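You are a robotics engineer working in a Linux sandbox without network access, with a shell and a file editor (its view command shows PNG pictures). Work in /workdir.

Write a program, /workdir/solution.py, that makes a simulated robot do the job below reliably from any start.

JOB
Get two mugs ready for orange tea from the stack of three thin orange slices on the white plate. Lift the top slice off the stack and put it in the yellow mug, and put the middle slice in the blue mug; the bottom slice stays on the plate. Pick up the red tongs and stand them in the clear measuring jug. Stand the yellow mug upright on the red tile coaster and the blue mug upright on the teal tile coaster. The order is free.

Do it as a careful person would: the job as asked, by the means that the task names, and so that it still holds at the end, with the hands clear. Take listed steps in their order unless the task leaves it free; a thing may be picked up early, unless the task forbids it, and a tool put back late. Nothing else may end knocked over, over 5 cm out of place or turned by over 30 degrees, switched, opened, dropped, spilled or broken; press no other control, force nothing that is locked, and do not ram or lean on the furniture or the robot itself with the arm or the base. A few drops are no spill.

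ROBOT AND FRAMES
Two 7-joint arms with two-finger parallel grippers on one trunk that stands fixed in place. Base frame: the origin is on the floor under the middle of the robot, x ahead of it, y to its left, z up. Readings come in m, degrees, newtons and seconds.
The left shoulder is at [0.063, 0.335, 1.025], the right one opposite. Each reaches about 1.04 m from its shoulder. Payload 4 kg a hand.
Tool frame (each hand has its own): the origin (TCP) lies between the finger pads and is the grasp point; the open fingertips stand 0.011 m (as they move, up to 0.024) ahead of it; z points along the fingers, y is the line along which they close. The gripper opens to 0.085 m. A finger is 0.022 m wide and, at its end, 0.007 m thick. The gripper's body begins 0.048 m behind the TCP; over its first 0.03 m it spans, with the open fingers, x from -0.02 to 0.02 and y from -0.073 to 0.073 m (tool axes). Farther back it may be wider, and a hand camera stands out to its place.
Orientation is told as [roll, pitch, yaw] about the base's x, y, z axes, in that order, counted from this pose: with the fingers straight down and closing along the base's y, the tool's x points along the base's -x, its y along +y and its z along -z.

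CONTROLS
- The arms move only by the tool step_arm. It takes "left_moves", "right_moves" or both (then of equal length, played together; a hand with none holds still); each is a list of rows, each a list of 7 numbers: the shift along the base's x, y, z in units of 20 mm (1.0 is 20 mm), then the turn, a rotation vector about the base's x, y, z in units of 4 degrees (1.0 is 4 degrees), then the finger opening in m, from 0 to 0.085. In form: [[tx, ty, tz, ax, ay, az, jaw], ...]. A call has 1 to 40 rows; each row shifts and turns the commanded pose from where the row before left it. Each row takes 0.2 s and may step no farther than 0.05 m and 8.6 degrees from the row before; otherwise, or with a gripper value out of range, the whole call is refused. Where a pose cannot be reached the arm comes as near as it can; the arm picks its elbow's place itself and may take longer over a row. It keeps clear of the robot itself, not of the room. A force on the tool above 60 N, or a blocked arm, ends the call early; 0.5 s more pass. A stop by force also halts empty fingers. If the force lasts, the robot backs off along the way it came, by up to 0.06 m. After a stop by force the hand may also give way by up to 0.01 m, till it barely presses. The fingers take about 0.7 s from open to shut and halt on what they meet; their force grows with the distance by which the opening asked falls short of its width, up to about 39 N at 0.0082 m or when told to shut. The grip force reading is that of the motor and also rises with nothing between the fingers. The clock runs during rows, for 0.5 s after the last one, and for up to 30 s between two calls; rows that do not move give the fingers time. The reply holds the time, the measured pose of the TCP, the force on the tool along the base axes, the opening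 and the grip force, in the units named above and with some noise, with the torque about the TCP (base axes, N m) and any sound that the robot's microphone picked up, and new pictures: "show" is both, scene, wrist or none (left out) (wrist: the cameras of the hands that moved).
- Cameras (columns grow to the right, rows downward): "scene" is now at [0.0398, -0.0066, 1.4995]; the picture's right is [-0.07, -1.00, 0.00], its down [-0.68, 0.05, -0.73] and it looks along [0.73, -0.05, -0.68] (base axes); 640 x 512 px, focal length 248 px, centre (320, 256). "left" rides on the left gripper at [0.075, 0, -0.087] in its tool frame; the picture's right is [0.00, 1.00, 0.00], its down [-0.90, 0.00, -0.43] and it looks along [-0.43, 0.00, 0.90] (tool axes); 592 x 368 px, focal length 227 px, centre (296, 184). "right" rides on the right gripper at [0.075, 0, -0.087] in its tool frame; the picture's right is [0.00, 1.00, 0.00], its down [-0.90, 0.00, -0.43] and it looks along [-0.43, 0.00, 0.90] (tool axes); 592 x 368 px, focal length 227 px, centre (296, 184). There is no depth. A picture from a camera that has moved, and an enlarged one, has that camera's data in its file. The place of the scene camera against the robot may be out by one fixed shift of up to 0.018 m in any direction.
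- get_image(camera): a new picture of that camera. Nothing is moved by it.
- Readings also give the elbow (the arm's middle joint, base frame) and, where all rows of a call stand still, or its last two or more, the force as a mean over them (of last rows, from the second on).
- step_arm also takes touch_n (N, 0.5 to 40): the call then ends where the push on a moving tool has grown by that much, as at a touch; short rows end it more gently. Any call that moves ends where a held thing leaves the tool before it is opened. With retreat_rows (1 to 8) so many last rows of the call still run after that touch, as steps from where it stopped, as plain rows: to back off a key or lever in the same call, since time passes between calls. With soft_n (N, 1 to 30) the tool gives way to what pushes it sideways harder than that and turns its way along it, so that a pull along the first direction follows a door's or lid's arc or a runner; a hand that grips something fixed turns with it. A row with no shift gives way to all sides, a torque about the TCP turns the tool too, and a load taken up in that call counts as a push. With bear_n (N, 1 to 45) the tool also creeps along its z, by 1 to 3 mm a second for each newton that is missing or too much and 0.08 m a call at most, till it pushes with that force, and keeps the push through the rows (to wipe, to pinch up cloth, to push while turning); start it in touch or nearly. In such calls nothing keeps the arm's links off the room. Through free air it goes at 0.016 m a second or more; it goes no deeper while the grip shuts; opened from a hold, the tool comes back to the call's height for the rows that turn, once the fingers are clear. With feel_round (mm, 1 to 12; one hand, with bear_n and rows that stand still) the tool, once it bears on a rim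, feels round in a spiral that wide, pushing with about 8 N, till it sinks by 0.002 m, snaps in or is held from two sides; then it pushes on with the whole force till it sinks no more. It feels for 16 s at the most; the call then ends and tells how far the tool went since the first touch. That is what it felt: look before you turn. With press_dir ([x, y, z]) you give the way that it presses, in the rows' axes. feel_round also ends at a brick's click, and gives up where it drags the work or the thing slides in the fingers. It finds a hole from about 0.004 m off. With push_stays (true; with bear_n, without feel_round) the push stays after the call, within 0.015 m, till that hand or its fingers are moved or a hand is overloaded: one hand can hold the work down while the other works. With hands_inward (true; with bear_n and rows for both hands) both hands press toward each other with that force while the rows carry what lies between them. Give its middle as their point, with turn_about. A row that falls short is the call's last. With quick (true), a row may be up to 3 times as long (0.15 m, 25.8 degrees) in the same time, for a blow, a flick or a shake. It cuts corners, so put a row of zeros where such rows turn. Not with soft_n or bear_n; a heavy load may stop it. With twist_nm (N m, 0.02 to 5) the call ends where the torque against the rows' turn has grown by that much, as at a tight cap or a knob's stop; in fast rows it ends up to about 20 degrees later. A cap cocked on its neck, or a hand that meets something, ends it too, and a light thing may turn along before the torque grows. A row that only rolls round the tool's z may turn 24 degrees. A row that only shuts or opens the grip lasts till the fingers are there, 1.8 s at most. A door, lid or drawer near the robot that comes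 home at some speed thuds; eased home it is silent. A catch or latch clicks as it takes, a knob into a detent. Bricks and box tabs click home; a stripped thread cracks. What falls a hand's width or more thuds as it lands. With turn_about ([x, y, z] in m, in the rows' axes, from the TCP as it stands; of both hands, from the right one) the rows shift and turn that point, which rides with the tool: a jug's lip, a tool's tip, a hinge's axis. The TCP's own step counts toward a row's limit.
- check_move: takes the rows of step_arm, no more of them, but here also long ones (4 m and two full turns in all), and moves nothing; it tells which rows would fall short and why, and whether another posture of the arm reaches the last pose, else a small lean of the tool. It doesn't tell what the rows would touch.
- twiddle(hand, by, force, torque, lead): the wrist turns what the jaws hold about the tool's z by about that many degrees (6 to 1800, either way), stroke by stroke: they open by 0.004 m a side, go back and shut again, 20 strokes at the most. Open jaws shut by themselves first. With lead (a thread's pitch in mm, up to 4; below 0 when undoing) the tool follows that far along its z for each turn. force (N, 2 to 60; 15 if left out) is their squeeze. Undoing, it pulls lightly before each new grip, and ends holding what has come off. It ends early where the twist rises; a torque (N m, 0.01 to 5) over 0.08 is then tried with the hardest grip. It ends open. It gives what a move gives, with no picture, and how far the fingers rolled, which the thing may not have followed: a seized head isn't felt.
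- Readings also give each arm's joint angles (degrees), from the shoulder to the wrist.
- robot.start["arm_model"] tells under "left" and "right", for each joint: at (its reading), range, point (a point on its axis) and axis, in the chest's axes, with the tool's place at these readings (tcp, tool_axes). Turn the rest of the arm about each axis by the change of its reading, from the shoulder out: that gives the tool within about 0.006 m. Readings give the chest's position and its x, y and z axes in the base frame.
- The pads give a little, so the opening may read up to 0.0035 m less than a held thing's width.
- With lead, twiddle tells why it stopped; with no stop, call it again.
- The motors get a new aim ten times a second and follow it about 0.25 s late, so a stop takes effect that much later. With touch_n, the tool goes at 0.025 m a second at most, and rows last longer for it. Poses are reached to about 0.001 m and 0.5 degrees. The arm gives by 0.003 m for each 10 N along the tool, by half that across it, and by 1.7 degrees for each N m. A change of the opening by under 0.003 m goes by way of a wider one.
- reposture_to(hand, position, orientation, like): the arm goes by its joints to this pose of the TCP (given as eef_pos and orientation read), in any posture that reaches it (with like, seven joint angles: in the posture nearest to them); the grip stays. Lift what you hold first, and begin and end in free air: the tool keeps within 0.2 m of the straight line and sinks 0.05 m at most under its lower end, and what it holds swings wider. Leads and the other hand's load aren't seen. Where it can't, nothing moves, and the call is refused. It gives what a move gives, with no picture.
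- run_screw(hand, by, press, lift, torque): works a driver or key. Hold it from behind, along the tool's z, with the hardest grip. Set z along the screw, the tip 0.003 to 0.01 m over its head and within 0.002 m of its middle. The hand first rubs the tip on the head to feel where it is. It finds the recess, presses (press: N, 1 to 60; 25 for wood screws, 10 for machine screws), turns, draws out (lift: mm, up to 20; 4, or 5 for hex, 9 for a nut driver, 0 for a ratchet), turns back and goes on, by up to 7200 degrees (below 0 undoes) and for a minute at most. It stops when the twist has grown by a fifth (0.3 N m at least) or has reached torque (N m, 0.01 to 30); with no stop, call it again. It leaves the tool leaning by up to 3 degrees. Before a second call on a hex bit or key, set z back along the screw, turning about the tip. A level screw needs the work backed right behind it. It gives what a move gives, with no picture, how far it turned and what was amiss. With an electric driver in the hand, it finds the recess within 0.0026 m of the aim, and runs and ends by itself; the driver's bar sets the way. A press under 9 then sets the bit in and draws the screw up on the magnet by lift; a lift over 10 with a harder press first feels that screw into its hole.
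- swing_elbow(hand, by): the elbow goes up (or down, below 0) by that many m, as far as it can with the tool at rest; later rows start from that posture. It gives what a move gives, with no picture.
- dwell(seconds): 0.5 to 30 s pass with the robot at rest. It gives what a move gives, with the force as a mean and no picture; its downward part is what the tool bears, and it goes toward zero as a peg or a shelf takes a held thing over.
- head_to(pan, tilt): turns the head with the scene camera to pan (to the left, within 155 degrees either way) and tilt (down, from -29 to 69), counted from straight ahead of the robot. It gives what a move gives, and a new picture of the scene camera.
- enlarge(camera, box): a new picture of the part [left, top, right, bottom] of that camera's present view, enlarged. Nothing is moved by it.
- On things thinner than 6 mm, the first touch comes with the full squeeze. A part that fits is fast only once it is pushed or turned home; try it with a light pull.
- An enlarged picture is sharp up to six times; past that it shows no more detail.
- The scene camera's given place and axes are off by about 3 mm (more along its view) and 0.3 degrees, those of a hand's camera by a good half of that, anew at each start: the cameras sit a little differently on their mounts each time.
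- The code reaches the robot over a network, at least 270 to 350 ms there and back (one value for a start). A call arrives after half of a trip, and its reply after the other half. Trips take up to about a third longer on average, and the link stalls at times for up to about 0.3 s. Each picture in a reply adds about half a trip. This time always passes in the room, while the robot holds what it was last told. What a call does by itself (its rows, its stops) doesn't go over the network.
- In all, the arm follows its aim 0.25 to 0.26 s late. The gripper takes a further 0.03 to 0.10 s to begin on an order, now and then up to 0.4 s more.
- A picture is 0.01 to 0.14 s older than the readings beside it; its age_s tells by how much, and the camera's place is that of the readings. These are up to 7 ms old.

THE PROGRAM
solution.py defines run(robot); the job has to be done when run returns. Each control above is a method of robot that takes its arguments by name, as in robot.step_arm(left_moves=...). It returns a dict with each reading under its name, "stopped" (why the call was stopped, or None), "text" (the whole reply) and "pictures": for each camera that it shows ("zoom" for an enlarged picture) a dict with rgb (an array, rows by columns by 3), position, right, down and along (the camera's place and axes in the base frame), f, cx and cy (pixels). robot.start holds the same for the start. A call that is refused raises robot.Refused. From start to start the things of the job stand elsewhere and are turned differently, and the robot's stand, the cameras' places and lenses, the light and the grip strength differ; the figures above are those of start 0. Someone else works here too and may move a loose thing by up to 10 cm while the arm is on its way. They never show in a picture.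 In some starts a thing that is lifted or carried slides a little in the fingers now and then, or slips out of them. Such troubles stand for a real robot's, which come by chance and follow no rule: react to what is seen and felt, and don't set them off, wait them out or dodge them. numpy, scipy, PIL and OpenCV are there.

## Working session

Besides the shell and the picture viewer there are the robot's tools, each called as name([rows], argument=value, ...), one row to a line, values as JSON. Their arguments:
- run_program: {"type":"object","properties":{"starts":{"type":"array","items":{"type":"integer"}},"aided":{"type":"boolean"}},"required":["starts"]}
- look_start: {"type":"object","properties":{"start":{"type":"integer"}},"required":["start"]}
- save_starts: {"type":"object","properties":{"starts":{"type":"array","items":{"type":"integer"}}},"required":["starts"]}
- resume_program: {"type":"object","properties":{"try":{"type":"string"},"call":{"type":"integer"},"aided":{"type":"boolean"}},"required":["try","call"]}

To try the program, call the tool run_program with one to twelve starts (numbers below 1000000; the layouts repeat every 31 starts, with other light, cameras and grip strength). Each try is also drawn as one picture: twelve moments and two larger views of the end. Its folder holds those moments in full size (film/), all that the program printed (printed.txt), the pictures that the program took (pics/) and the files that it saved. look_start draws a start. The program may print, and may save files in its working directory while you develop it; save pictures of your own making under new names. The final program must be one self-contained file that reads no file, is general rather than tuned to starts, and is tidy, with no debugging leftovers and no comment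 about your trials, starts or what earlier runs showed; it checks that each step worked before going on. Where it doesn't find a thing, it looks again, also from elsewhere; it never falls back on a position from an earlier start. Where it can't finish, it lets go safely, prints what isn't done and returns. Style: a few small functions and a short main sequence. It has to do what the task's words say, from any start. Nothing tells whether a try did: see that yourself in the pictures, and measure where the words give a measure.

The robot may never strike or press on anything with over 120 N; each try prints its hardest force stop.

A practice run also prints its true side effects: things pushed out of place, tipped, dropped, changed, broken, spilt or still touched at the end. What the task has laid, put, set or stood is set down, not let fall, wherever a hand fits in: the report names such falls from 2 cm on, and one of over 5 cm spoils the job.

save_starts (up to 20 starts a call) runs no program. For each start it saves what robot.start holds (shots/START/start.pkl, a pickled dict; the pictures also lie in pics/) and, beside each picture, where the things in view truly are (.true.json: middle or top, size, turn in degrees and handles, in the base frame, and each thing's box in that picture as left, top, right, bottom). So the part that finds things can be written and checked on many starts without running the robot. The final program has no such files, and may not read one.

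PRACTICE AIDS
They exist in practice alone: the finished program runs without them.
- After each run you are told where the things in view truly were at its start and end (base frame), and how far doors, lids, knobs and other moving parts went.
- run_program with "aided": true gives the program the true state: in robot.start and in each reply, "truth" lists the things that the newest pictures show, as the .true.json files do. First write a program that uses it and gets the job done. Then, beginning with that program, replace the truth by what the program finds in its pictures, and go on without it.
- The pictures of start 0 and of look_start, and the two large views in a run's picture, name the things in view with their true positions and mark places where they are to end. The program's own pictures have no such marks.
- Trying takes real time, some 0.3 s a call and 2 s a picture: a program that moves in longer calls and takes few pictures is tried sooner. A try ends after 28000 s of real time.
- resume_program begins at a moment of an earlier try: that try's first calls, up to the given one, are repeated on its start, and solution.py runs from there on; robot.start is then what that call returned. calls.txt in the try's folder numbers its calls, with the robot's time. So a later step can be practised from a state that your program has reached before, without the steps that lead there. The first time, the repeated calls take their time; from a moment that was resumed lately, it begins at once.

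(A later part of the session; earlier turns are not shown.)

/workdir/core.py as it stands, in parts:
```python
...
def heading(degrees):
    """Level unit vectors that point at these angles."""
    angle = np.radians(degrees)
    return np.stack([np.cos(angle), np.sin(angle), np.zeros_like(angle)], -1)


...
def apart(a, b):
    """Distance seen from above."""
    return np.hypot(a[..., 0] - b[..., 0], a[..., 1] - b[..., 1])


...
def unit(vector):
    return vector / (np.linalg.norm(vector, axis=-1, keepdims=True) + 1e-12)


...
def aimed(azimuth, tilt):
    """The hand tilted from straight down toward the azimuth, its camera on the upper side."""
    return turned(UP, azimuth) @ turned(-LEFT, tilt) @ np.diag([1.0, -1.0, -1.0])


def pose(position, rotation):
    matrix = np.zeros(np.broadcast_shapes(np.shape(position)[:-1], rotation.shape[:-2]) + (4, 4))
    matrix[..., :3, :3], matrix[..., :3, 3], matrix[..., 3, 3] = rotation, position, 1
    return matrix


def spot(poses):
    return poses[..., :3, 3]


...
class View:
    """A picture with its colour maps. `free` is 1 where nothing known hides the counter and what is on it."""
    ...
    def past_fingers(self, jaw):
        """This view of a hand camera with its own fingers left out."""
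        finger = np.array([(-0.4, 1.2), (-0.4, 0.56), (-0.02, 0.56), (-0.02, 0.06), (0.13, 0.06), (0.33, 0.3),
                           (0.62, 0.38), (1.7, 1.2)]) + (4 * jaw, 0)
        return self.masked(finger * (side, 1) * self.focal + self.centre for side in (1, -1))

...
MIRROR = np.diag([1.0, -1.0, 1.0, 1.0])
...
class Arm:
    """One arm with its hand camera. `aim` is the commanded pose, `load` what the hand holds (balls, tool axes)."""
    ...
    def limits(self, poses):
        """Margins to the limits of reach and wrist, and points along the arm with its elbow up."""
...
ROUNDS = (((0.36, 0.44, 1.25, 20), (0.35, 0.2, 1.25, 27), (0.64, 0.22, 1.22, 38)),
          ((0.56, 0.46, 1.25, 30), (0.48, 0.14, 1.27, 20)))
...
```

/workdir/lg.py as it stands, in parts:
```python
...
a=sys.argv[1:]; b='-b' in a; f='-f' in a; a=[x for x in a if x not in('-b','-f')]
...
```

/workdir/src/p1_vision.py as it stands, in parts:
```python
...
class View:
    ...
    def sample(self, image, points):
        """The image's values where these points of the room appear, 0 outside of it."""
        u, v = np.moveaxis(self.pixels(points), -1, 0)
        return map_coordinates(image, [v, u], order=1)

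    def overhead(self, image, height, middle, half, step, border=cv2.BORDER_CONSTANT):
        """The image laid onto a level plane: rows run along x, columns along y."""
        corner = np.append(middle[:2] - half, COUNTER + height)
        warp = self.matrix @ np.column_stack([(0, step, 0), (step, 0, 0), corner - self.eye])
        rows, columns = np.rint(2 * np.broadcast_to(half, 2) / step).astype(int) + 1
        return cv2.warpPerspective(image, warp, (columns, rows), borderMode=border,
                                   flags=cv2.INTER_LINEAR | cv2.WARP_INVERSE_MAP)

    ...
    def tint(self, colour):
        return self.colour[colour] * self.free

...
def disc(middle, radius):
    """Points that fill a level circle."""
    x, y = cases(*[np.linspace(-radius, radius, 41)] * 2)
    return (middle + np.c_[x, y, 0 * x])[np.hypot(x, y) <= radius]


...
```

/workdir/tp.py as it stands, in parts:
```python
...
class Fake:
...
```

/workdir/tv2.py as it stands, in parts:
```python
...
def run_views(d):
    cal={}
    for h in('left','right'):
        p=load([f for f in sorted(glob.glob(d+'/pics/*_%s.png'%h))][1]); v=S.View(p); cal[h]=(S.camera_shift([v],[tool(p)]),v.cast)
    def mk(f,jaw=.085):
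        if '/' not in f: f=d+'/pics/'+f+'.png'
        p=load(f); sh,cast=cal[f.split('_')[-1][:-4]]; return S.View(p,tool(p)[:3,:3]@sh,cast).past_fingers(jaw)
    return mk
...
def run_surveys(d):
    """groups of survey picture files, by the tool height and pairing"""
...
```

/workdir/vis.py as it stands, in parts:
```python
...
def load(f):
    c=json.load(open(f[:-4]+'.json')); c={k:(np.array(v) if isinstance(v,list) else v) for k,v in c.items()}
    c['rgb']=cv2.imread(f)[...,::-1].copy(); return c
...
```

```bash
cd /workdir; python3 lg.py 008_start5 | cut -c1-170 | head -130
```

```text
 T orange slice [0.498, -0.31, 0.9] yaw 90.0 tilt 0 [0.896, 0.904]
 T mug [0.5, 0.131, 0.92] yaw -93.0 tilt 0 [0.875, 0.965]
 T orange slice [0.498, -0.31, 0.892] yaw 90.0 tilt 0 [0.888, 0.896]
 T mug [0.435, -0.032, 0.92] yaw -93.0 tilt 0 [0.875, 0.965]
 T tongs [0.749, 0.283, 0.89] yaw -159.0 tilt 0 [0.875, 0.905]
 T measuring jug [0.478, 0.328, 0.947] yaw -54.0 tilt 0 [0.875, 1.02]
 T tile coaster [0.806, -0.075, 0.879] yaw 175.0 tilt 0 [0.875, 0.883]
 T tile coaster [0.741, -0.233, 0.879] yaw -92.0 tilt 0 [0.875, 0.883]
 T fruit plate [0.515, -0.28, 0.884] yaw 90.0 tilt 0 [0.875, 0.892]
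 T orange slice [0.498, -0.31, 0.884] yaw 90.0 tilt 0 [0.88, 0.888]
ERRAND a slice in the yellow mug
 PLAN left 1.12 [ 0.497 -0.31 0.92 ] az-60 t30 xaz-60 0.6s
 PLAN right 0.45 [ 0.498 -0.312 0.917] az0 t0 xaz60 0.6s
7 t42 r 16 [ 0.461 -0.377 0.992] err [0.7 0.4 -0.0] jaw 0.080 w 0.0805 g 0 F [-0 -0 -0]
8 t44 swing_elbow right [0.4612, -0.3776, 0.9922]
9 t45 r 1 look [ 0.461 -0.378 0.992] err [0.7 -0.1 0.4] jaw 0.080 w 0.0805 g 0 F [1 -0 0]
 F stack [ 0.497 -0.31 0.904] 0 m0.96 d[-1.0 2.5 0.0] 0.0s
 F plate [ 0.515 -0.278 0.875] 0 m0.39 d[1.0 4.0 0.0] 0.0s
 PLAN right 0.45 [ 0.497 -0.31 0.917] az0 t0 xaz60 0.7s
10 t49 r 11 [ 0.497 -0.311 0.944] err [0.6 -1.1 -0.7] jaw 0.000 w 0.0003 g 30 F [-1 1 0]
11 t52 r 25 touch [ 0.497 -0.312 0.928] err [0.9 -2.5 29.5] jaw 0.000 w 0.0003 g 30 F [-1 0 0] TOUCH r11
12 t54 r 2 [ 0.498 -0.311 0.935] err [0.8 0.4 -0.3] jaw 0.000 w 0.0003 g 30 F [1 0 -1]
 TOP 0.0287 [ 0.4968 -0.3103]
13 t56 r 2 [ 0.498 -0.311 0.935] err [0.7 0.3 -0.5] jaw 0.080 w 0.0802 g 0 F [-0 -0 -0]
14 t59 r 9 touch [ 0.496 -0.31 0.921] err [0.4 0.9 0.6] jaw 0.080 w 0.0802 g 0 F [-0 0 -0]
15 t60 r 4 touch [ 0.497 -0.311 0.916] err [0.6 0.5 0.0] jaw 0.080 w 0.0802 g 0 F [0 1 -0]
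16 t63 r 2 [ 0.497 -0.311 0.916] err [0.6 0.5 0.4] jaw 0.052 w 0.0552 g 12 F [-1 0 -1]
17 t64 r 5 [ 0.497 -0.311 0.942] err [0.3 0.6 1.1] jaw 0.052 w 0.0552 g 12 F [-1 0 0]
 T orange slice [0.497, -0.31, 0.926] yaw 90.0 tilt 0 [0.922, 0.93] tool [0.7 -0.2 16.1]
 PLACE [0.498 0.147 0.995] az60 t8 xaz60 0.0s
18 t70 r 21 [0.557 0.07 1.006] err [-2.2 -0.5 3.5] jaw 0.052 w 0.0552 g 12 F [0 0 -0]
 T orange slice [0.558, 0.072, 0.99] yaw 90.0 tilt 7 [0.981, 0.999] tool [0.6 0.0 16.3]
19 t71 r 1 look [0.557 0.07 1.006] err [-2.1 -0.7 3.3] jaw 0.052 w 0.0552 g 11 F [0 0 0]
 F yellow mug [0.4995 0.15 0.875 ] -88 m0.68 d[0.5 1.5 0.0] 0.1s
 F red coaster [ 0.804 -0.075 0.875] 84 m0.86 d[-1.0 2.0 0.0] 0.1s
 F teal coaster [ 0.74 -0.233 0.875] -2 m0.74 d[0.0 2.0 0.0] 0.1s
 PLACE [0.499 0.148 0.995] az60 t8 xaz60 0.0s
20 t74 r 6 [0.498 0.148 1.017] err [-0.6 -0.9 1.7] jaw 0.052 w 0.0552 g 12 F [-1 -0 0]
 T orange slice [0.499, 0.15, 1.0] yaw 90.0 tilt 8 [0.991, 1.01] tool [0.3 -0.3 16.8]
21 t76 r 4 [0.499 0.148 0.996] err [0.3 -0.8 1.3] jaw 0.052 w 0.0552 g 12 F [-0 0 -0]
 T orange slice [0.5, 0.15, 0.98] yaw 90.0 tilt 8 [0.97, 0.99] tool [0.3 -0.2 16.4]
22 t77 r 1 look [0.499 0.148 0.996] err [0.1 -0.7 1.4] jaw 0.052 w 0.0552 g 12 F [-1 0 -1]
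 V rim_match 0.38
23 t79 r 2 [0.499 0.148 0.996] err [0.4 -0.9 0.8] jaw 0.080 w 0.0809 g 0 F [2 -0 -0] heard: thud
 T orange slice [0.501, 0.149, 0.885] yaw 84.0 tilt 0 [0.881, 0.889] tool [-13.0 0.6 110.0]
24 t82 r 11 [0.468 0.095 1.072] err [0.2 0.1 1.9] jaw 0.080 w 0.0809 g 0 F [0 -0 1]
25 t83 r 1 look [0.468 0.095 1.071] err [0.4 0.3 1.5] jaw 0.080 w 0.0809 g 0 F [0 -0 0]
 V ruddiness 0.84
26 t88 r 21 [ 0.349 -0.6 1.25 ] err [-0.7 0.1 -0.5] jaw 0.085 w 0.0851 g 0 F [-0 0 0]
END True
ERRAND a slice in the blue mug
 PLAN left 1.22 [ 0.497 -0.31 0.912] az-75 t30 xaz-75 0.4s
 PLAN right 0.50 [ 0.498 -0.312 0.909] az0 t0 xaz60 0.4s
33 t113 r 17 [ 0.46 -0.377 0.984] err [-0.2 0.8 -0.1] jaw 0.080 w 0.0803 g 0 F [0 -0 0]
34 t116 swing_elbow right [0.4596, -0.3769, 0.9838]
35 t116 r 1 look [ 0.46 -0.377 0.984] err [-0.4 0.5 -0.1] jaw 0.080 w 0.0803 g 0 F [0 -0 0]
 F stack [ 0.497 -0.31 0.896] 0 m0.97 d[-0.5 2.5 0.0] 0.0s
 F plate [ 0.513 -0.28 0.875] 0 m0.40 d[-2.0 4.0 0.0] 0.0s
 PLAN right 0.50 [ 0.497 -0.31 0.909] az0 t0 xaz60 0.5s
36 t120 r 11 [ 0.496 -0.31 0.944] err [-1.4 -0.1 0.2] jaw 0.000 w 0.0002 g 32 F [0 0 -1]
37 t124 r 25 touch [ 0.498 -0.31 0.92 ] err [-0.4 0.0 22.5] jaw 0.000 w 0.0002 g 32 F [-1 0 1] TOUCH r15
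38 t126 r 2 [ 0.497 -0.31 0.927] err [-0.9 -0.2 -0.2] jaw 0.000 w 0.0002 g 32 F [-0 -0 1]
 TOP 0.0208 [ 0.4969 -0.3104]
39 t128 r 2 [ 0.497 -0.31 0.927] err [-0.9 -0.2 -0.5] jaw 0.080 w 0.0808 g 0 F [0 0 1]
40 t130 r 9 touch [ 0.498 -0.31 0.913] err [-0.3 -0.1 0.8] jaw 0.080 w 0.0803 g 0 F [0 1 1]
41 t132 r 4 touch [ 0.497 -0.31 0.908] err [-0.1 0.1 0.3] jaw 0.080 w 0.0808 g 0 F [-0 -1 -0]
42 t134 r 2 [ 0.497 -0.31 0.909] err [0.2 -0.2 1.1] jaw 0.052 w 0.0546 g 11 F [-1 0 0]
43 t136 r 5 [ 0.496 -0.31 0.933] err [-0.6 0.3 0.5] jaw 0.052 w 0.0546 g 11 F [-1 -0 0]
 T orange slice [0.497, -0.31, 0.916] yaw 90.0 tilt 0 [0.912, 0.92] tool [0.3 0.5 17.4]
 PLACE [ 0.436 -0.016 0.991] az0 t0 xaz60 0.0s
44 t140 r 14 [ 0.458 -0.122 1.007] err [0.3 -0.5 -0.3] jaw 0.052 w 0.0546 g 11 F [-0 -0 -1]
 T orange slice [0.458, -0.121, 0.99] yaw 90.0 tilt 0 [0.986, 0.994] tool [0.3 -0.7 16.7]
45 t141 r 1 look [ 0.458 -0.122 1.007] err [0.3 -0.8 0.0] jaw 0.052 w 0.0546 g 11 F [-0 -1 0]
 F blue mug [ 0.4345 -0.013 0.875 ] -92 m0.40 d[-2.0 3.0 0.0] 0.2s
 F plate [ 0.513 -0.277 0.875] 0 m0.36 d[-2.0 7.0 0.0] 0.0s
 PLACE [ 0.436 -0.016 0.991] az0 t0 xaz60 0.0s
46 t144 r 6 [ 0.438 -0.016 1.01 ] err [1.2 -0.5 -0.3] jaw 0.052 w 0.0546 g 11 F [0 0 -0]
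 T orange slice [0.438, -0.016, 0.994] yaw 90.0 tilt 0 [0.989, 0.998] tool [0.6 0.1 16.5]
47 t145 r 4 [ 0.437 -0.016 0.991] err [0.6 -0.5 0.1] jaw 0.052 w 0.0546 g 11 F [0 -1 0]
 T orange slice [0.437, -0.016, 0.974] yaw 90.0 tilt 0 [0.97, 0.978] tool [0.4 -0.2 16.9]
48 t146 r 1 look [ 0.437 -0.016 0.991] err [0.7 -0.5 0.4] jaw 0.052 w 0.0546 g 11 F [0 1 0]
 V rim_match 0.32
49 t148 r 2 [ 0.437 -0.016 0.991] err [0.7 -0.5 0.3] jaw 0.080 w 0.0807 g 0 F [0 0 -0] heard: thud
 T orange slice [0.436, -0.014, 0.885] yaw 83.0 tilt 0 [0.881, 0.889] tool [1.8 -1.7 106.1]
50 t152 r 12 [ 0.4 -0.083 1.066] err [1.3 -1.6 0.1] jaw 0.080 w 0.0807 g 0 F [-1 0 0]
51 t153 r 1 look [ 0.4 -0.082 1.066] err [1.2 -1.2 -0.1] jaw 0.080 w 0.0807 g 0 F [-0 -0 -0]
 V ruddiness 0.76
52 t157 r 17 [ 0.348 -0.6 1.249] err [-1.5 -0.2 -0.8] jaw 0.085 w 0.0853 g 0 F [0 -0 -1]
END True
ERRAND the yellow mug on the red coaster
 PLAN left 0.89 [0.5 0.148 0.945] az-48 t35 xaz-48 0.2s
 PLAN right 0.29 [0.5 0.148 0.945] az72 t35 xaz72 0.2s
59 t188 r 20 [0.487 0.106 1.005] err [-0.1 -0.7 -0.9] jaw 0.085 w 0.0853 g 0 F [0 -1 -1]
60 t190 swing_elbow right [0.4868, 0.1058, 1.0053]
61 t192 r 1 look [0.487 0.106 1.005] err [0.1 -0.9 -0.8] jaw 0.085 w 0.0853 g 0 F [1 -0 -1]
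 F yellow mug [0.5005 0.15 0.875 ] -92 m0.69 d[0.5 2.5 0.0] 0.2s
 F tongs [0.7475 0.2983 0.875 ] -159 m0.42 d[1.1 0.9 0.0] 0.4s
 PLAN right 0.29 [0.5 0.15 0.945] az72 t35 xaz72 0.2s
62 t194 r 2 [0.488 0.108 1.006] err [0.3 -1.2 0.1] jaw 0.085 w 0.0853 g 0 F [0 -0 0]
63 t197 r 9 touch [0.493 0.129 0.978] err [-0.4 -0.3 0.4] jaw 0.085 w 0.0853 g 0 F [-1 0 -0]
64 t199 r 9 touch [0.5 0.15 0.945] err [-0.6 0.2 0.3] jaw 0.085 w 0.0853 g 0 F [-1 0 -1]
65 t201 r 2 [0.501 0.15 0.945] err [-0.0 -0.4 1.0] jaw 0.000 w 0.0804 g 42 F [-0 0 0]
66 t203 r 6 [0.5 0.15 0.985] err [-0.7 -0.1 0.5] jaw 0.000 w 0.0804 g 42 F [-1 0 -3]
 T orange slice [0.5, 0.149, 0.925] yaw 84.0 tilt 0 [0.921, 0.929] tool [-35.5 0.3 48.2]
 T mug [0.499, 0.132, 0.96] yaw -93.0 tilt 0 [0.915, 1.005] tool [-28.7 4.6 10.1]
 PLACE [ 0.806 -0.077 0.953] az52 t35 xaz52 0.0s
67 t207 r 12 [0.679 0.016 0.984] err [-0.2 -0.7 -0.2] jaw 0.000 w 0.0804 g 42 F [0 1 -3]
 T orange slice [0.679, 0.016, 0.924] yaw 73.0 tilt 0 [0.92, 0.928] tool [-35.3 -0.2 48.9]
 T mug [0.674, -0.001, 0.959] yaw -105.0 tilt 0 [0.914, 1.004] tool [-29.2 3.9 10.4]
68 t208 r 1 look [0.68 0.017 0.984] err [-0.0 -0.6 -0.3] jaw 0.000 w 0.0804 g 42 F [-0 0 -2]
 F red coaster [ 0.806 -0.075 0.875] 84 m0.45 d[0.0 2.0 0.0] 0.1s
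 PLACE [ 0.806 -0.077 0.953] az52 t35 xaz52 0.0s
69 t212 r 10 [ 0.806 -0.077 0.984] err [-0.1 -0.0 -0.6] jaw 0.000 w 0.0804 g 43 F [1 -0 -3]
 T orange slice [0.805, -0.078, 0.924] yaw 64.0 tilt 0 [0.92, 0.928] tool [-35.6 0.1 48.5]
 T mug [0.798, -0.094, 0.959] yaw -113.0 tilt 0 [0.914, 1.004] tool [-29.4 4.2 10.1]
70 t215 r 17 touch [ 0.807 -0.078 0.953] err [0.5 -1.1 14.8] jaw 0.000 w 0.0804 g 42 F [-1 -0 -2] TOUCH r14
 T orange slice [0.806, -0.079, 0.893] yaw 64.0 tilt 0 [0.889, 0.897] tool [-35.4 0.2 48.6]
 T mug [0.799, -0.095, 0.928] yaw -113.0 tilt 0 [0.883, 0.973] tool [-29.1 4.4 10.2]
71 t217 r 2 [ 0.807 -0.078 0.953] err [0.0 0.0 0.1] jaw 0.085 w 0.0852 g 0 F [-0 0 0]
72 t220 r 9 [ 0.78 -0.111 1.014] err [-0.2 0.9 -0.3] jaw 0.085 w 0.0852 g 0 F [-1 -0 1]
73 t224 r 19 [ 0.35 -0.601 1.251] err [0.0 -0.7 1.3] jaw 0.085 w 0.0852 g 0 F [-0 0 -0]
END True
ERRAND the blue mug on the teal coaster
 PLAN left 0.47 [ 0.435 -0.015 0.949] az-72 t45 xaz-72 0.1s
 PLAN right 0.25 [ 0.435 -0.015 0.945] az60 t35 xaz60 0.1s
80 t251 r 17 [ 0.411 -0.05 1.008] err [-2.5 1.8 1.7] jaw 0.085 w 0.0852 g 0 F [-1 1 -1]
81 t252 swing_elbow right [0.4113, -0.0502, 1.0079]
82 t254 r 1 look [ 0.411 -0.05 1.008] err [-2.2 1.6 1.8] jaw 0.085 w 0.0852 g 0 F [0 -0 -0]
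 F blue mug [ 0.436 -0.0135 0.875 ] -92 m0.67 d[1.0 1.0 0.0] 0.1s
 PLAN right 0.25 [ 0.436 -0.014 0.945] az60 t35 xaz60 0.1s
```

```bash
cd /workdir; python3 lg.py 008_start14 -f | grep -n -E "stack|ERRAND|END|TROUBLE|REFUSED|SURVEY" | cut -c1-170 | head -60; ls runs/008_start14/pics | head -80 | tr '\n' ' '
```

```text
9:SURVEY {}
23: F stack [ 0.714 -0.4135 0.904 ] 0 m0.60 0.2s
28:ERRAND a slice in the yellow mug
34: F stack [ 0.7155 -0.4095 0.904 ] 0 m0.75 d[1.5 4.0 0.0] 0.0s
65:END True
66:SURVEY {'thorough': False}
78: F stack [ 0.715 -0.4115 0.896 ] 0 m0.28 d[-0.5 -2.0 -8.0] 0.1s
79: F stack [ 0.715 -0.4115 0.896 ] 0 m0.28 0.2s
92: F stack [ 0.7155 -0.4115 0.896 ] 0 m0.23 d[0.0 -2.0 -8.0] 0.2s
93: F stack [ 0.7155 -0.4115 0.896 ] 0 m0.23 0.2s
98:ERRAND the blue mug on the teal coaster
143:END True
144:SURVEY {'thorough': False}
146:55 reposture_to right REFUSED stopped it found no way there; nothing moved
000_left.json 000_left.png 000_right.json 000_right.png 000_scene.json 000_scene.png 005_left.json 005_left.png 005_right.json 005_right.png 006_left.json 006_left.png 006_right.json 006_right.png 008_left.json 008_left.png 008_right.json 008_right.png 014_right.json 014_right.png 028_right.json 028_right.png 032_right.json 032_right.png 036_right.json 036_right.png 041_left.json 041_left.png 041_right.json 041_right.png 043_left.json 043_left.png 043_right.json 043_right.png 044_left.json 044_left.png 044_right.json 044_right.png 047_left.json 047_left.png 047_right.json 047_right.png 049_left.json 049_left.png 049_right.json 049_right.png 055_right.json 055_right.png 059_right.json 059_right.png 068_right.json 068_right.png 
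```

```bash
cd /workdir; python3 lg.py 008_start14 0 35 | cut -c1-150 | grep -E " T |TOP"; cat > t13.py <<'E'
from tv2 import *
d='runs/008_start14'; mk=run_views(d); G=run_surveys(d)
print(G[1])
tiles=[]
for g in (G[0],G[1][:6]):
  V=[mk(f) for f in g]
  row=[]
  for f,v in zip(g,V):
    if 'right' not in f: continue
    p=load(f); 
    o=v.overhead(p['rgb'],0.013,np.array([.715,-.41]),0.08,0.0008)
    t=v.overhead(v.tint('orange'),0.013,np.array([.715,-.41]),0.08,0.0008)
    fr=v.overhead(v.free,0.013,np.array([.715,-.41]),0.08,0.0008)
    row.append(np.hstack([o,np.dstack([t*255,t*255,fr*120]).astype(np.uint8)]))
  tiles.append(np.hstack(row))
from PIL import Image
Image.fromarray(np.vstack(tiles)).save('v/a.png')
E
python3 t13.py
```

```text
 T orange slice [0.717, -0.41, 0.9] yaw 90.0 tilt 0 [0.896, 0.904]
 T mug [0.511, -0.016, 0.92] yaw -24.0 tilt 0 [0.875, 0.965]
 T orange slice [0.717, -0.41, 0.892] yaw 90.0 tilt 0 [0.888, 0.896]
 T mug [0.674, -0.111, 0.92] yaw 89.0 tilt 0 [0.875, 0.965]
 T tongs [0.891, 0.092, 0.89] yaw -70.0 tilt 0 [0.875, 0.905]
 T measuring jug [0.653, 0.291, 0.947] yaw 58.0 tilt 0 [0.875, 1.02]
 T tile coaster [0.708, 0.081, 0.879] yaw 91.0 tilt 0 [0.875, 0.883]
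 T tile coaster [0.944, -0.138, 0.879] yaw 144.0 tilt 0 [0.875, 0.883]
 T fruit plate [0.734, -0.38, 0.884] yaw 90.0 tilt 0 [0.875, 0.892] dist 0.69
 T orange slice [0.717, -0.41, 0.884] yaw 90.0 tilt 0 [0.88, 0.888] dist 0.72
 TOP 0.0285 [ 0.7139 -0.4104]
 T orange slice [0.717, -0.411, 0.925] yaw 90.0 tilt 0 [0.921, 0.929] tool [3.2 0.2 16.6]
 T orange slice [0.478, -0.106, 0.981] yaw 90.0 tilt 0 [0.976, 0.985] tool [3.2 0.1 16.4]
 T orange slice [0.496, -0.01, 0.994] yaw 90.0 tilt 0 [0.989, 0.998] tool [3.4 -0.1 16.6]
 T orange slice [0.494, -0.01, 0.973] yaw 90.0 tilt 0 [0.969, 0.977] tool [3.2 0.1 16.8]
 T orange slice [0.495, -0.009, 0.885] yaw 89.0 tilt 0 [0.881, 0.889] tool [3.8 -1.1 105.0]
['runs/008_start14/pics/041_left.png', 'runs/008_start14/pics/041_right.png', 'runs/008_start14/pics/043_left.png', 'runs/008_start14/pics/043_right.png', 'runs/008_start14/pics/044_left.png', 'runs/008_start14/pics/044_right.png', 'runs/008_start14/pics/047_left.png', 'runs/008_start14/pics/047_right.png', 'runs/008_start14/pics/049_left.png', 'runs/008_start14/pics/049_right.png']
```

View /workdir/v/a.png

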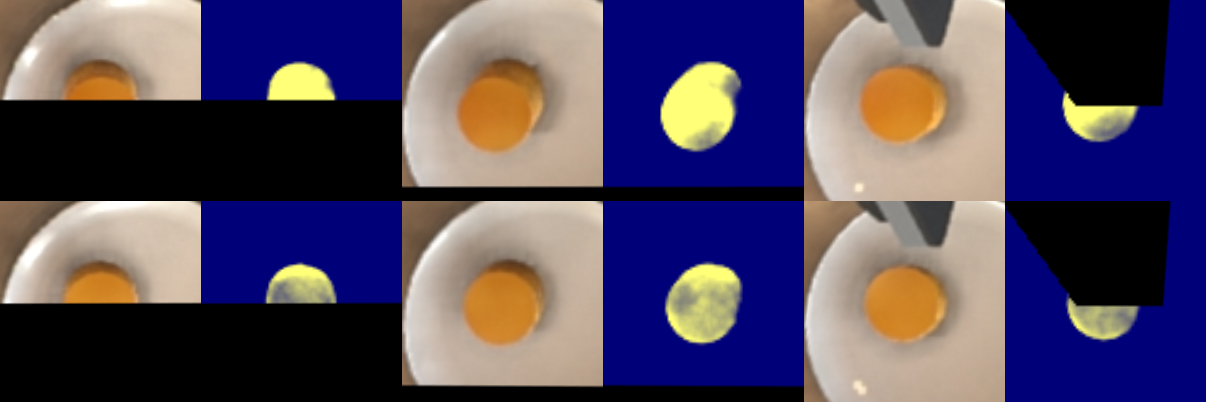

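```bash
cd /workdir; cat > t14.py <<'E'
from tv2 import *
import pickle
L=pickle.load(open('layouts.pkl','rb'))
def ab(v,pts):
    ch=v.log[...,:2]-v.log[...,1:]-v.cast
    ok=v.sample(v.free,pts)>.99
    if ok.sum()<50: return None
    a=v.sample(ch[...,0],pts)[ok]; b=v.sample(ch[...,1],pts)[ok]
    return a,b
for st in (0,2,3,4,5,6,7,8,9,10,11,14):
    d='runs/008_start%d'%st; mk=run_views(d); G=run_surveys(d)
    out=[]
    at=L[st]['stack'][0]
    for k in range(3):
        if k>=len(G): continue
        V=[mk(f) for f in G[k][:6]]
        r=[ab(v,S.disc(np.append(at[:2],.904-.008*k),.02)) for v in V]; r=[x for x in r if x]
        if not r: continue
        a=np.concatenate([x[0] for x in r]); b=np.concatenate([x[1] for x in r])
        out.append('s%d a%.2f b%.2f o%.2f..%.2f w%.2f'%(k,np.median(a),np.median(b),*np.percentile(a-.16*b,[5,50]),np.percentile(b-a,5)))
    V=[mk(f) for f in G[0][:6]]
    m=L[st]['yellow mug'][0]; A=[];B=[]
    for v in V:
        ch=v.log[...,:2]-v.log[...,1:]-v.cast
        pts=np.vstack([m+S.heading(np.arange(0,360,5.))*.039+h*S.UP for h in(.02,.04,.06)])
        a=v.sample(ch[...,0],pts); b=v.sample(ch[...,1],pts); k=(b-a>.2)&(b>.25); A+=list(a[k]); B+=list(b[k])
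    a,b=np.array(A),np.array(B)
    print(st,' | '.join(out),'| Y a%.2f b%.2f o%.2f..%.2f'%(np.median(a),np.median(b),*np.percentile(a-.16*b,[50,95])))
E
python3 t14.py
```

```text
0 s0 a0.32 b1.05 o0.11..0.15 w0.57 | s1 a0.26 b0.99 o0.09..0.11 w0.60 | s2 a0.26 b0.98 o0.08..0.11 w0.55 | Y a0.07 b0.55 o-0.01..0.03
2 s0 a0.32 b1.01 o0.13..0.17 w0.28 | s1 a0.29 b0.93 o0.12..0.14 w0.33 | s2 a0.27 b0.88 o0.11..0.14 w0.30 | Y a0.05 b0.54 o-0.04..0.01
3 s0 a0.31 b0.97 o0.12..0.16 w0.32 | s1 a0.27 b0.94 o0.10..0.12 w0.41 | s2 a0.26 b0.93 o0.09..0.12 w0.42 | Y a0.09 b0.55 o0.00..0.05
4 s0 a0.30 b0.93 o0.10..0.15 w0.45 | s1 a0.25 b0.89 o0.10..0.11 w0.50 | s2 a0.25 b0.89 o0.08..0.11 w0.52 | Y a0.06 b0.52 o-0.01..0.06
5 s0 a0.32 b0.96 o0.11..0.16 w0.36 | s1 a0.29 b0.90 o0.09..0.14 w0.40 | s2 a0.27 b0.90 o0.10..0.13 w0.39 | Y a0.05 b0.45 o-0.01..0.06
6 s0 a0.33 b1.04 o0.12..0.17 w0.55 | s1 a0.27 b0.96 o0.11..0.12 w0.57 | s2 a0.28 b0.95 o0.10..0.13 w0.57 | Y a0.09 b0.52 o0.01..0.06
7 s0 a0.30 b1.02 o0.10..0.14 w0.56 | s1 a0.26 b0.96 o0.09..0.10 w0.59 | s2 a0.26 b0.95 o0.08..0.11 w0.58 | Y a0.04 b0.57 o-0.05..-0.00
8 s0 a0.34 b0.98 o0.14..0.18 w0.41 | s1 a0.28 b0.92 o0.11..0.13 w0.38 | s2 a0.28 b0.91 o0.10..0.14 w0.38 | Y a0.06 b0.48 o-0.01..0.02
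9 s0 a0.30 b0.93 o0.10..0.15 w0.29 | s1 a0.25 b0.88 o0.10..0.11 w0.31 | s2 a0.25 b0.88 o0.09..0.12 w0.30 | Y a0.09 b0.57 o-0.01..0.06
10 s0 a0.31 b0.98 o0.10..0.15 w0.52 | s1 a0.26 b0.92 o0.09..0.11 w0.55 | s2 a0.27 b0.91 o0.07..0.12 w0.52 | Y a0.06 b0.52 o-0.01..0.05
11 s0 a0.32 b0.94 o0.12..0.17 w0.55 | s1 a0.27 b0.91 o0.12..0.13 w0.57 | s2 a0.27 b0.92 o0.09..0.13 w0.52 | Y a0.09 b0.53 o0.00..0.06
14 s0 a0.26 b0.90 o0.08..0.12 w0.56 | s1 a0.22 b0.85 o0.07..0.08 w0.52 | Y a0.06 b0.54 o-0.02..0.02
```

```bash
cd /workdir; grep -h -i "left the" runs/008*/log.txt | cut -c1-260; python3 lg.py 008_start9 40 60 | cut -c1-200; for s in 007_start2 008_start8 008_start14 008_start6 008_start0; do echo == $s; python3 lg.py $s | grep -E -B3 "T (measuring jug|tongs|mug).*dist" | cut -c1-150 | grep -v -E "PLAN|^--" | head -12; done
```

```text
46 t137 r 6  [ 0.499 -0.156  1.011] err [-1.3 -0.5 -0.1] jaw 0.052 w 0.0518 g 0 F [0 -0 -0] J [14 25 -12 82 5 74 19] stopped in row 6 (right hand): the held thing left the tool; the commanded pose is now the measured one
TROUBLE the right arm fell short or was stopped: stopped in row 6 (right hand): the held thing left the tool; the commanded pose is now the measured one
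44 t137 r 11  [ 0.652 -0.359  0.995] err [49.7 -140.3 -11.3] jaw 0.052 w 0.0516 g 0 F [1 2 2] J [-12 43 -20 54 14 84 -50] stopped in row 5 (right hand): the held thing left the tool; the commanded pose is now the measured one
TROUBLE the right arm fell short or was stopped: stopped in row 5 (right hand): the held thing left the tool; the commanded pose is now the measured one
44 t138 r 14  [ 0.512 -0.079  1.009] err [-0.5 0.1 1.9] jaw 0.052 w 0.0550 g 0 F [0 0 -0] J [14 33 -26 72 14 78 -40] stopped in row 14 (right hand): the held thing left the tool; the commanded pose is now the measured one heard: thud
TROUBLE the right arm fell short or was stopped: stopped in row 14 (right hand): the held thing left the tool; the commanded pose is now the measured one
40 t128 r 10 touch [ 0.559 -0.267 0.912] err [-0.8 -2.0 0.8] jaw 0.080 w 0.0803 g 0 F [0 0 -1]
41 t130 r 4 touch [ 0.561 -0.264 0.908] err [0.3 -1.0 0.8] jaw 0.080 w 0.0803 g 0 F [-0 0 0]
42 t132 r 2 [ 0.561 -0.264 0.909] err [0.3 -1.0 1.1] jaw 0.052 w 0.0555 g 10 F [-0 0 3]
43 t133 r 5 [ 0.56 -0.264 0.934] err [-0.5 -0.6 0.8] jaw 0.052 w 0.0555 g 10 F [0 -0 -1]
 T orange slice [0.559, -0.264, 0.916] yaw 90.0 tilt 0 [0.912, 0.92] tool [-0.9 0.5 17.5]
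 PLACE [0.486 0.024 0.991] az0 t0 xaz0 0.0s
44 t138 r 14 [ 0.512 -0.079 1.009] err [-0.5 0.1 1.9] jaw 0.052 w 0.0550 g 0 F [0 0 -0] J [14 33 -26 72 14 78 -40] stopped in row 14 (right hand): the held thing left the tool
 T orange slice [0.51, -0.073, 0.879] yaw 92.0 tilt 0 [0.875, 0.883] tool [-1.5 -5.9 129.9]
TROUBLE the right arm fell short or was stopped: stopped in row 14 (right hand): the held thing left the tool
45 t141 r 11 [ 0.56 -0.265 0.933] err [0.1 0.1 -0.0] jaw 0.052 w 0.0522 g 0 F [1 -1 0]
46 t144 r 13 touch [ 0.559 -0.265 0.908] err [-0.2 -0.4 9.8] jaw 0.052 w 0.0525 g 0 F [1 -0 0] TOUCH r11
47 t146 r 2 [ 0.559 -0.265 0.908] err [0.0 0.0 0.0] jaw 0.080 w 0.0804 g 0 F [-0 0 0]
48 t149 r 12 [ 0.485 -0.265 0.985] err [0.9 0.1 2.1] jaw 0.080 w 0.0804 g 0 F [-0 0 -0]
49 t152 r 14 [ 0.352 -0.602 1.25 ] err [2.1 -1.5 0.2] jaw 0.085 w 0.0851 g 0 F [0 0 -0]
END False
 F stray slice [ 0.508 -0.074 0.895] 0 m0.74 0.3s
ERRAND a slice in the blue mug
 PLAN left 1.35 [ 0.508 -0.074 0.908] az0 t0 xaz-105 0.7s
 PLAN right 0.74 [ 0.508 -0.074 0.908] az0 t0 xaz105 0.7s
59 t194 r 24 [ 0.528 -0.148 0.981] err [1.0 -1.1 -2.2] jaw 0.080 w 0.0800 g 0 F [-0 0 0]
60 t196 swing_elbow right [0.5282, -0.1479, 0.9808]
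== 007_start2
== 008_start8
83 t266 l 20 [ 0.488 -0.08 1.007] err [-1.8 -2.9 0.5] jaw 0.085 w 0.0853 g 0 F [0 -0 -0]
 T measuring jug [0.48, 0.131, 0.947] yaw 74.0 tilt 0 [0.875, 1.02] dist 0.22
== 008_start14
== 008_start6
== 008_start0
```

View /workdir/start0/pics/000_scene.png

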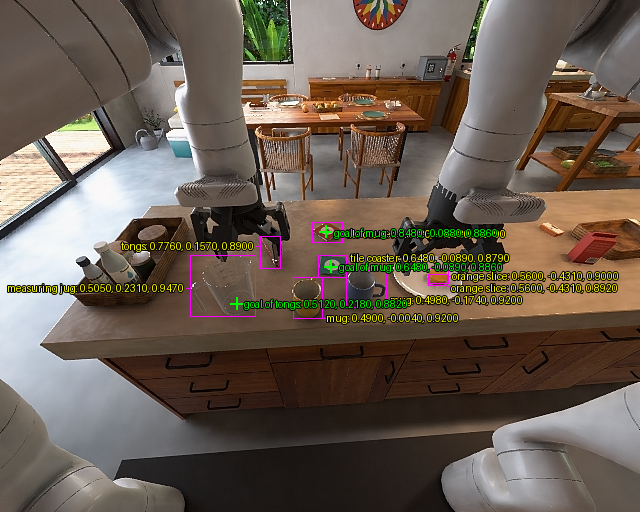

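```bash
cd /workdir; cat > t15.py <<'E'
import core as S, numpy as np, tp
from PIL import Image
arm=S.Arm(tp.Fake(),'left')
def joints(p):
    room,l=arm.limits(p); w,e=l[0],l[3]; up=S.unit(e-arm.shoulder); fo=S.unit(w-e)
    return 'J2 %.0f J4 %.0f bend %.0f horiz %.2f'%(np.degrees(np.arctan2(up[:2]@S.unit(w-arm.shoulder)[:2]/np.linalg.norm(S.unit(w-arm.shoulder)[:2]),up[2])),np.degrees(np.arccos(up@fo)),np.degrees(np.arccos(fo@p[:3,2])),S.apart(w,arm.shoulder))
def view(p):
    R=p[:3,:3]; pic=dict(position=S.spot(p)+R@S.CAMERA,f=227,cx=296,cy=184,right=R@[0,1.,0],down=R@[-.9023,0,-.4312],along=R@[-.4312,0,.9023],rgb=np.zeros((368,592,3),np.uint8))
    return S.View(pic,cast=0.).past_fingers(.085)
def cover(st,h):
    c=0
    for s in st:
        p=S.pose(s[:3],S.aimed(s[4] if len(s)>4 else 0,s[3]))
        for q in(p,S.MIRROR@p@S.MIRROR):
            v=view(q); c=c+v.overhead(v.free,h,S.WORK_MIDDLE,S.WORK_HALF,.004)
    return c
sets=[S.ROUNDS[0],((0.47,0.44,1.23,5),(0.46,0.2,1.23,5),(0.66,0.22,1.22,35)),((0.46,0.44,1.23,5),(0.5,0.18,1.24,14),(0.66,0.22,1.22,35)),((0.6,0.46,1.25,25),(0.58,0.14,1.27,20))]
rows=[]
for st in sets:
    for s in st: print(s,joints(S.pose(s[:3],S.aimed(0,s[3]))))
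    print()
    rows.append(np.hstack([np.pad(cover(st,h),2)[::-1,::-1] for h in(0,.09,.145)]))
for az,t,p in((50,55,(.5,.85,1.22)),(50,50,(.48,.82,1.22)),(45,55,(.52,.8,1.22))): print(az,t,p,joints(S.pose(p,S.aimed(az,t))))
import cv2
im=np.vstack(rows); pal=np.array([[0,0,0],[200,0,0],[230,160,0],[0,160,0],[0,200,200],[100,100,255],[255,255,255]],np.uint8)
Image.fromarray(pal[np.rint(im).astype(int).clip(0,6)]).save('v/a.png')
E
python3 t15.py
```

```text
(0.36, 0.44, 1.25, 20) J2 -11 J4 82 bend 91 horiz 0.22
(0.35, 0.2, 1.25, 27) J2 -14 J4 87 bend 87 horiz 0.20
(0.64, 0.22, 1.22, 38) J2 12 J4 73 bend 59 horiz 0.40

(0.47, 0.44, 1.23, 5) J2 13 J4 57 bend 104 horiz 0.39
(0.46, 0.2, 1.23, 5) J2 13 J4 57 bend 105 horiz 0.39
(0.66, 0.22, 1.22, 35) J2 17 J4 64 bend 65 horiz 0.43

(0.46, 0.44, 1.23, 5) J2 12 J4 59 bend 104 horiz 0.38
(0.5, 0.18, 1.24, 14) J2 13 J4 57 bend 97 horiz 0.39
(0.66, 0.22, 1.22, 35) J2 17 J4 64 bend 65 horiz 0.43

(0.6, 0.46, 1.25, 25) J2 18 J4 53 bend 85 horiz 0.42
(0.58, 0.14, 1.27, 20) J2 26 J4 35 bend 101 horiz 0.46

50 55 (0.5, 0.85, 1.22) J2 15 J4 81 bend 29 horiz 0.42
50 50 (0.48, 0.82, 1.22) J2 12 J4 81 bend 37 horiz 0.40
45 55 (0.52, 0.8, 1.22) J2 12 J4 85 bend 28 horiz 0.40
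```

View /workdir/v/a.png

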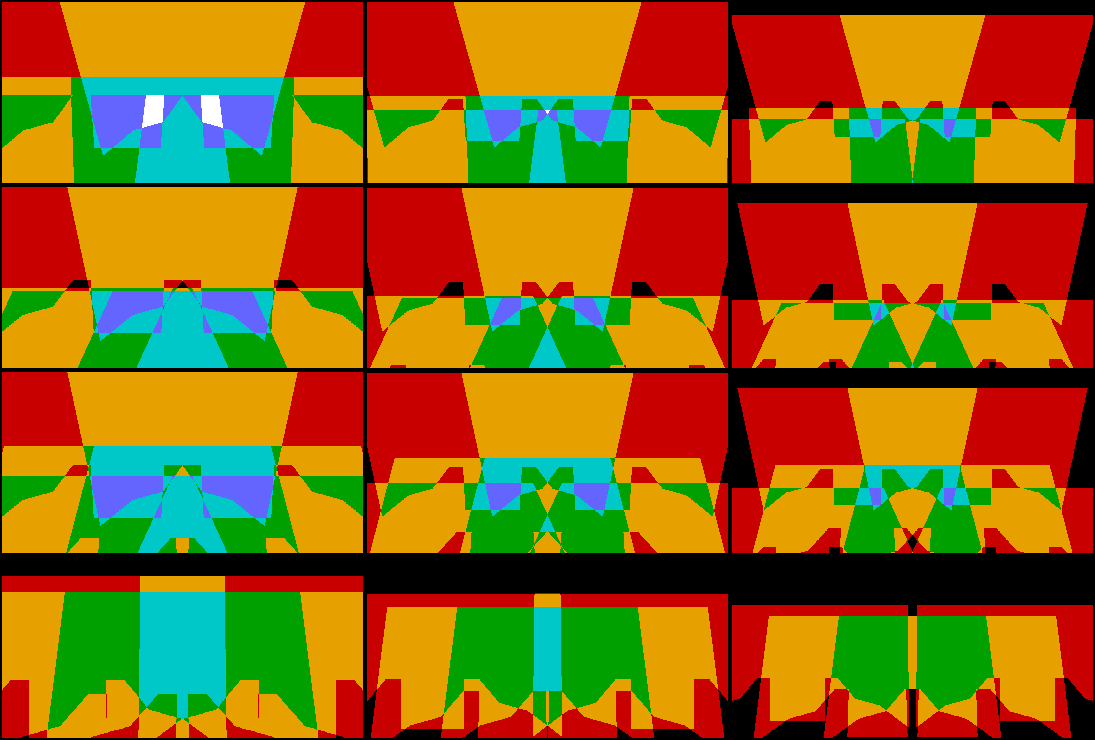

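```bash
cd /workdir; grep -E "both|reposture|swing" runs/008_start5/log.txt | head -24 | cut -c1-190; echo; grep -E "both|reposture|swing" runs/008_start4/log.txt | tail -8 | cut -c1-190;  python3 lg.py 008_start4 -f | grep -E "^[0-9]" | tail -16 | cut -c1-190
```

```text
1 t8 reposture_to left J [-37 -1 7 74 -1 88 4] [0.3506, 0.6, 1.2503] 
2 t16 reposture_to right J [-39 -2 5 74 -1 88 4] [0.3501, -0.6004, 1.2505] 
3 t19 both 8 [0.361, 0.4387, 1.2501] [0.3606, -0.4402, 1.2506] J [-32 -10 -2 81 -10 91 28] [-32 -10 -1 81 -10 92 29] 
4 t22 both 8 [0.3496, 0.1979, 1.2509] [0.3507, -0.2004, 1.249] J [-31 -22 -37 86 -10 84 -9] [-31 -22 -37 86 -10 84 -8] 
5 t25 both 10 [0.6397, 0.2202, 1.2204] [0.6402, -0.2202, 1.2198] J [-21 20 -56 71 37 65 -35] [-21 20 -56 71 37 65 -34] 
6 t29 both 14 [0.35, 0.5995, 1.2486] [0.3488, -0.5987, 1.2496] J [-74 -1 -29 73 -2 87 5] [-78 -1 -32 73 -2 87 5] 
8 t44 swing_elbow right J [-24 18 -22 97 7 66 60] [0.4612, -0.3776, 0.9922] 
27 t91 reposture_to left J [-74 -0 -29 73 -2 88 5] [0.3502, 0.6003, 1.2499] 
28 t93 reposture_to right J [-28 -1 15 74 -1 88 4] [0.3502, -0.6002, 1.2503] 
29 t95 both 8 [0.36, 0.4401, 1.2499] [0.3595, -0.4397, 1.2486] J [-68 -11 -27 81 -18 94 38] [-18 -11 8 82 -7 91 25] 
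30 t98 both 8 [0.3505, 0.198, 1.2511] [0.3484, -0.1998, 1.249] J [-65 -34 -38 85 -32 95 16] [-15 -18 -32 86 -2 83 -18] 
31 t102 both 10 [0.6398, 0.2184, 1.2201] [0.6424, -0.2197, 1.2175] J [-119 -32 -90 71 -46 70 19] [-12 17 -40 71 28 62 -29] 
32 t106 both 14 [0.3491, 0.5992, 1.2525] [0.3497, -0.6009, 1.2506] J [-143 -9 -81 72 -16 90 18] [-52 -1 -8 73 -2 88 4] 
34 t116 swing_elbow right J [-11 16 -5 99 2 64 65] [0.4596, -0.3769, 0.9838] 
53 t163 reposture_to left J [-57 -1 -12 73 -2 88 4] [0.3504, 0.5998, 1.2499] 
54 t165 reposture_to right J [-33 -2 11 74 -1 88 4] [0.3494, -0.5996, 1.2504] 
55 t168 both 8 [0.3604, 0.4399, 1.2493] [0.3595, -0.4403, 1.2505] J [-48 -10 -13 81 -13 92 32] [-23 -10 5 81 -8 91 26] 
56 t170 both 8 [0.3485, 0.1992, 1.2498] [0.3504, -0.2005, 1.25] J [-49 -28 -39 86 -21 88 4] [-22 -19 -34 86 -4 84 -14] 
57 t174 both 10 [0.6392, 0.2179, 1.2182] [0.6407, -0.2205, 1.2214] J [-121 -26 -103 71 -33 64 12] [-14 17 -44 71 30 63 -30] 
58 t178 both 14 [0.3489, 0.5997, 1.2499] [0.3504, -0.6003, 1.2491] J [-105 0 -59 72 -2 88 5] [-55 -1 -11 73 -2 88 4] 
60 t190 swing_elbow right J [22 27 -20 92 -18 34 47] [0.4868, 0.1058, 1.0053] 
74 t228 reposture_to left J [-120 1 -77 72 0 88 4] [0.3502, 0.5995, 1.2501] 
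75 t230 reposture_to right J [-22 -2 21 74 -0 88 3] [0.3501, -0.6001, 1.2501] 
76 t233 both 8 [0.361, 0.4401, 1.2518] [0.3603, -0.4404, 1.2496] J [-100 -16 -43 80 -28 99 49] [-12 -11 12 82 -6 90 24] 

54 t161 reposture_to right J [-24 -2 19 74 -1 88 4] [0.3498, -0.6, 1.2496] 
55 t163 both 8 [0.3609, 0.4414, 1.2512] [0.3588, -0.4411, 1.2523] J [-67 -11 -26 80 -18 94 37] [-14 -11 12 81 -6 91 24] 
56 t166 both 8 [0.3498, 0.1992, 1.2499] [0.3501, -0.1991, 1.2507] J [-64 -34 -38 86 -32 94 16] [-10 -17 -30 86 1 84 -20] 
57 t170 both 10 [0.6421, 0.2171, 1.2215] [0.6391, -0.2187, 1.2202] J [-120 -32 -91 70 -45 71 18] [-7 15 -33 71 25 61 -27] 
58 t174 both 14 [0.348, 0.5986, 1.2511] [0.3493, -0.6016, 1.2503] J [-140 -7 -82 72 -12 89 16] [-45 -1 0 74 -2 87 5] 
60 t187 swing_elbow right J [-11 19 -37 128 137 25 -138] [0.5803, -0.1805, 0.9957] 
74 t227 reposture_to left J [-63 -1 -18 73 -2 88 5] [0.3499, 0.6, 1.25] 
75 reposture_to right REFUSED stopped it found no way there; nothing moved
60 t187 swing_elbow right J [-11 19 -37 128 137 25 -138] [0.5803, -0.1805, 0.9957]
61 t188 r 1 look [ 0.58 -0.181 0.996] err [-0.7 0.5 -0.7] jaw 0.085 w 0.0854 g 0 F [0 -0 0] J [-11 19 -37 128 137 25 -138]
62 t191 r 2 [ 0.582 -0.18 0.996] err [-0.6 0.0 -0.7] jaw 0.085 w 0.0854 g 0 F [1 0 0] J [-11 19 -37 128 136 25 -137]
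63 t193 r 9 touch [ 0.611 -0.174 0.977] err [-0.5 -0.3 0.3] jaw 0.085 w 0.0854 g 0 F [0 0 1] J [-8 25 -35 124 139 27 -138]
64 t196 r 10 touch [ 0.643 -0.167 0.952] err [0.0 -0.5 -0.3] jaw 0.085 w 0.0854 g 0 F [0 0 -1] J [-7 32 -34 120 140 30 -136]
65 t198 r 2 [ 0.642 -0.167 0.952] err [-0.5 -0.5 0.1] jaw 0.000 w 0.0806 g 38 F [-0 -0 0] J [-8 32 -35 120 140 30 -136]
66 t200 r 6 [ 0.643 -0.167 0.992] err [-0.4 -0.3 0.4] jaw 0.000 w 0.0806 g 37 F [-0 0 -3] J [-6 25 -32 118 132 22 -130]
67 t204 r 11 [ 0.838 -0.2 0.992] err [-0.3 1.4 -0.4] jaw 0.000 w 0.0806 g 37 F [-1 1 -2] J [22 42 20 82 109 -9 -120]
68 t205 r 1 look [ 0.838 -0.2 0.992] err [-0.3 1.1 -0.2] jaw 0.000 w 0.0806 g 37 F [0 0 -4] J [22 42 20 82 109 -9 -120]
69 t208 r 8 [ 0.979 -0.225 0.992] err [1.3 0.2 -0.2] jaw 0.000 w 0.0806 g 38 F [-0 -0 -2] J [21 64 48 41 120 -34 -157]
70 t212 r 17 touch [ 0.977 -0.226 0.96 ] err [0.1 -0.3 14.4] jaw 0.000 w 0.0806 g 38 F [-0 -0 -2] J [21 65 44 45 119 -29 -153] TOUCH r14
71 t213 r 2 [ 0.977 -0.225 0.96 ] err [0.1 0.1 0.1] jaw 0.085 w 0.0850 g 0 F [0 1 -0] J [21 65 44 45 119 -29 -153]
72 t216 r 9 [ 0.916 -0.23 1.004] err [-0.1 -0.5 -0.7] jaw 0.085 w 0.0850 g 0 F [-0 1 0] J [25 53 40 63 116 -25 -142]
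73 t222 r 21 [ 0.348 -0.6 1.251] err [-1.8 0.4 0.9] jaw 0.085 w 0.0850 g 0 F [-0 -0 1] J [39 18 118 75 151 -96 -150]
74 t227 reposture_to left J [-63 -1 -18 73 -2 88 5] [0.3499, 0.6, 1.25]
75 reposture_to right REFUSED stopped it found no way there; nothing moved
```

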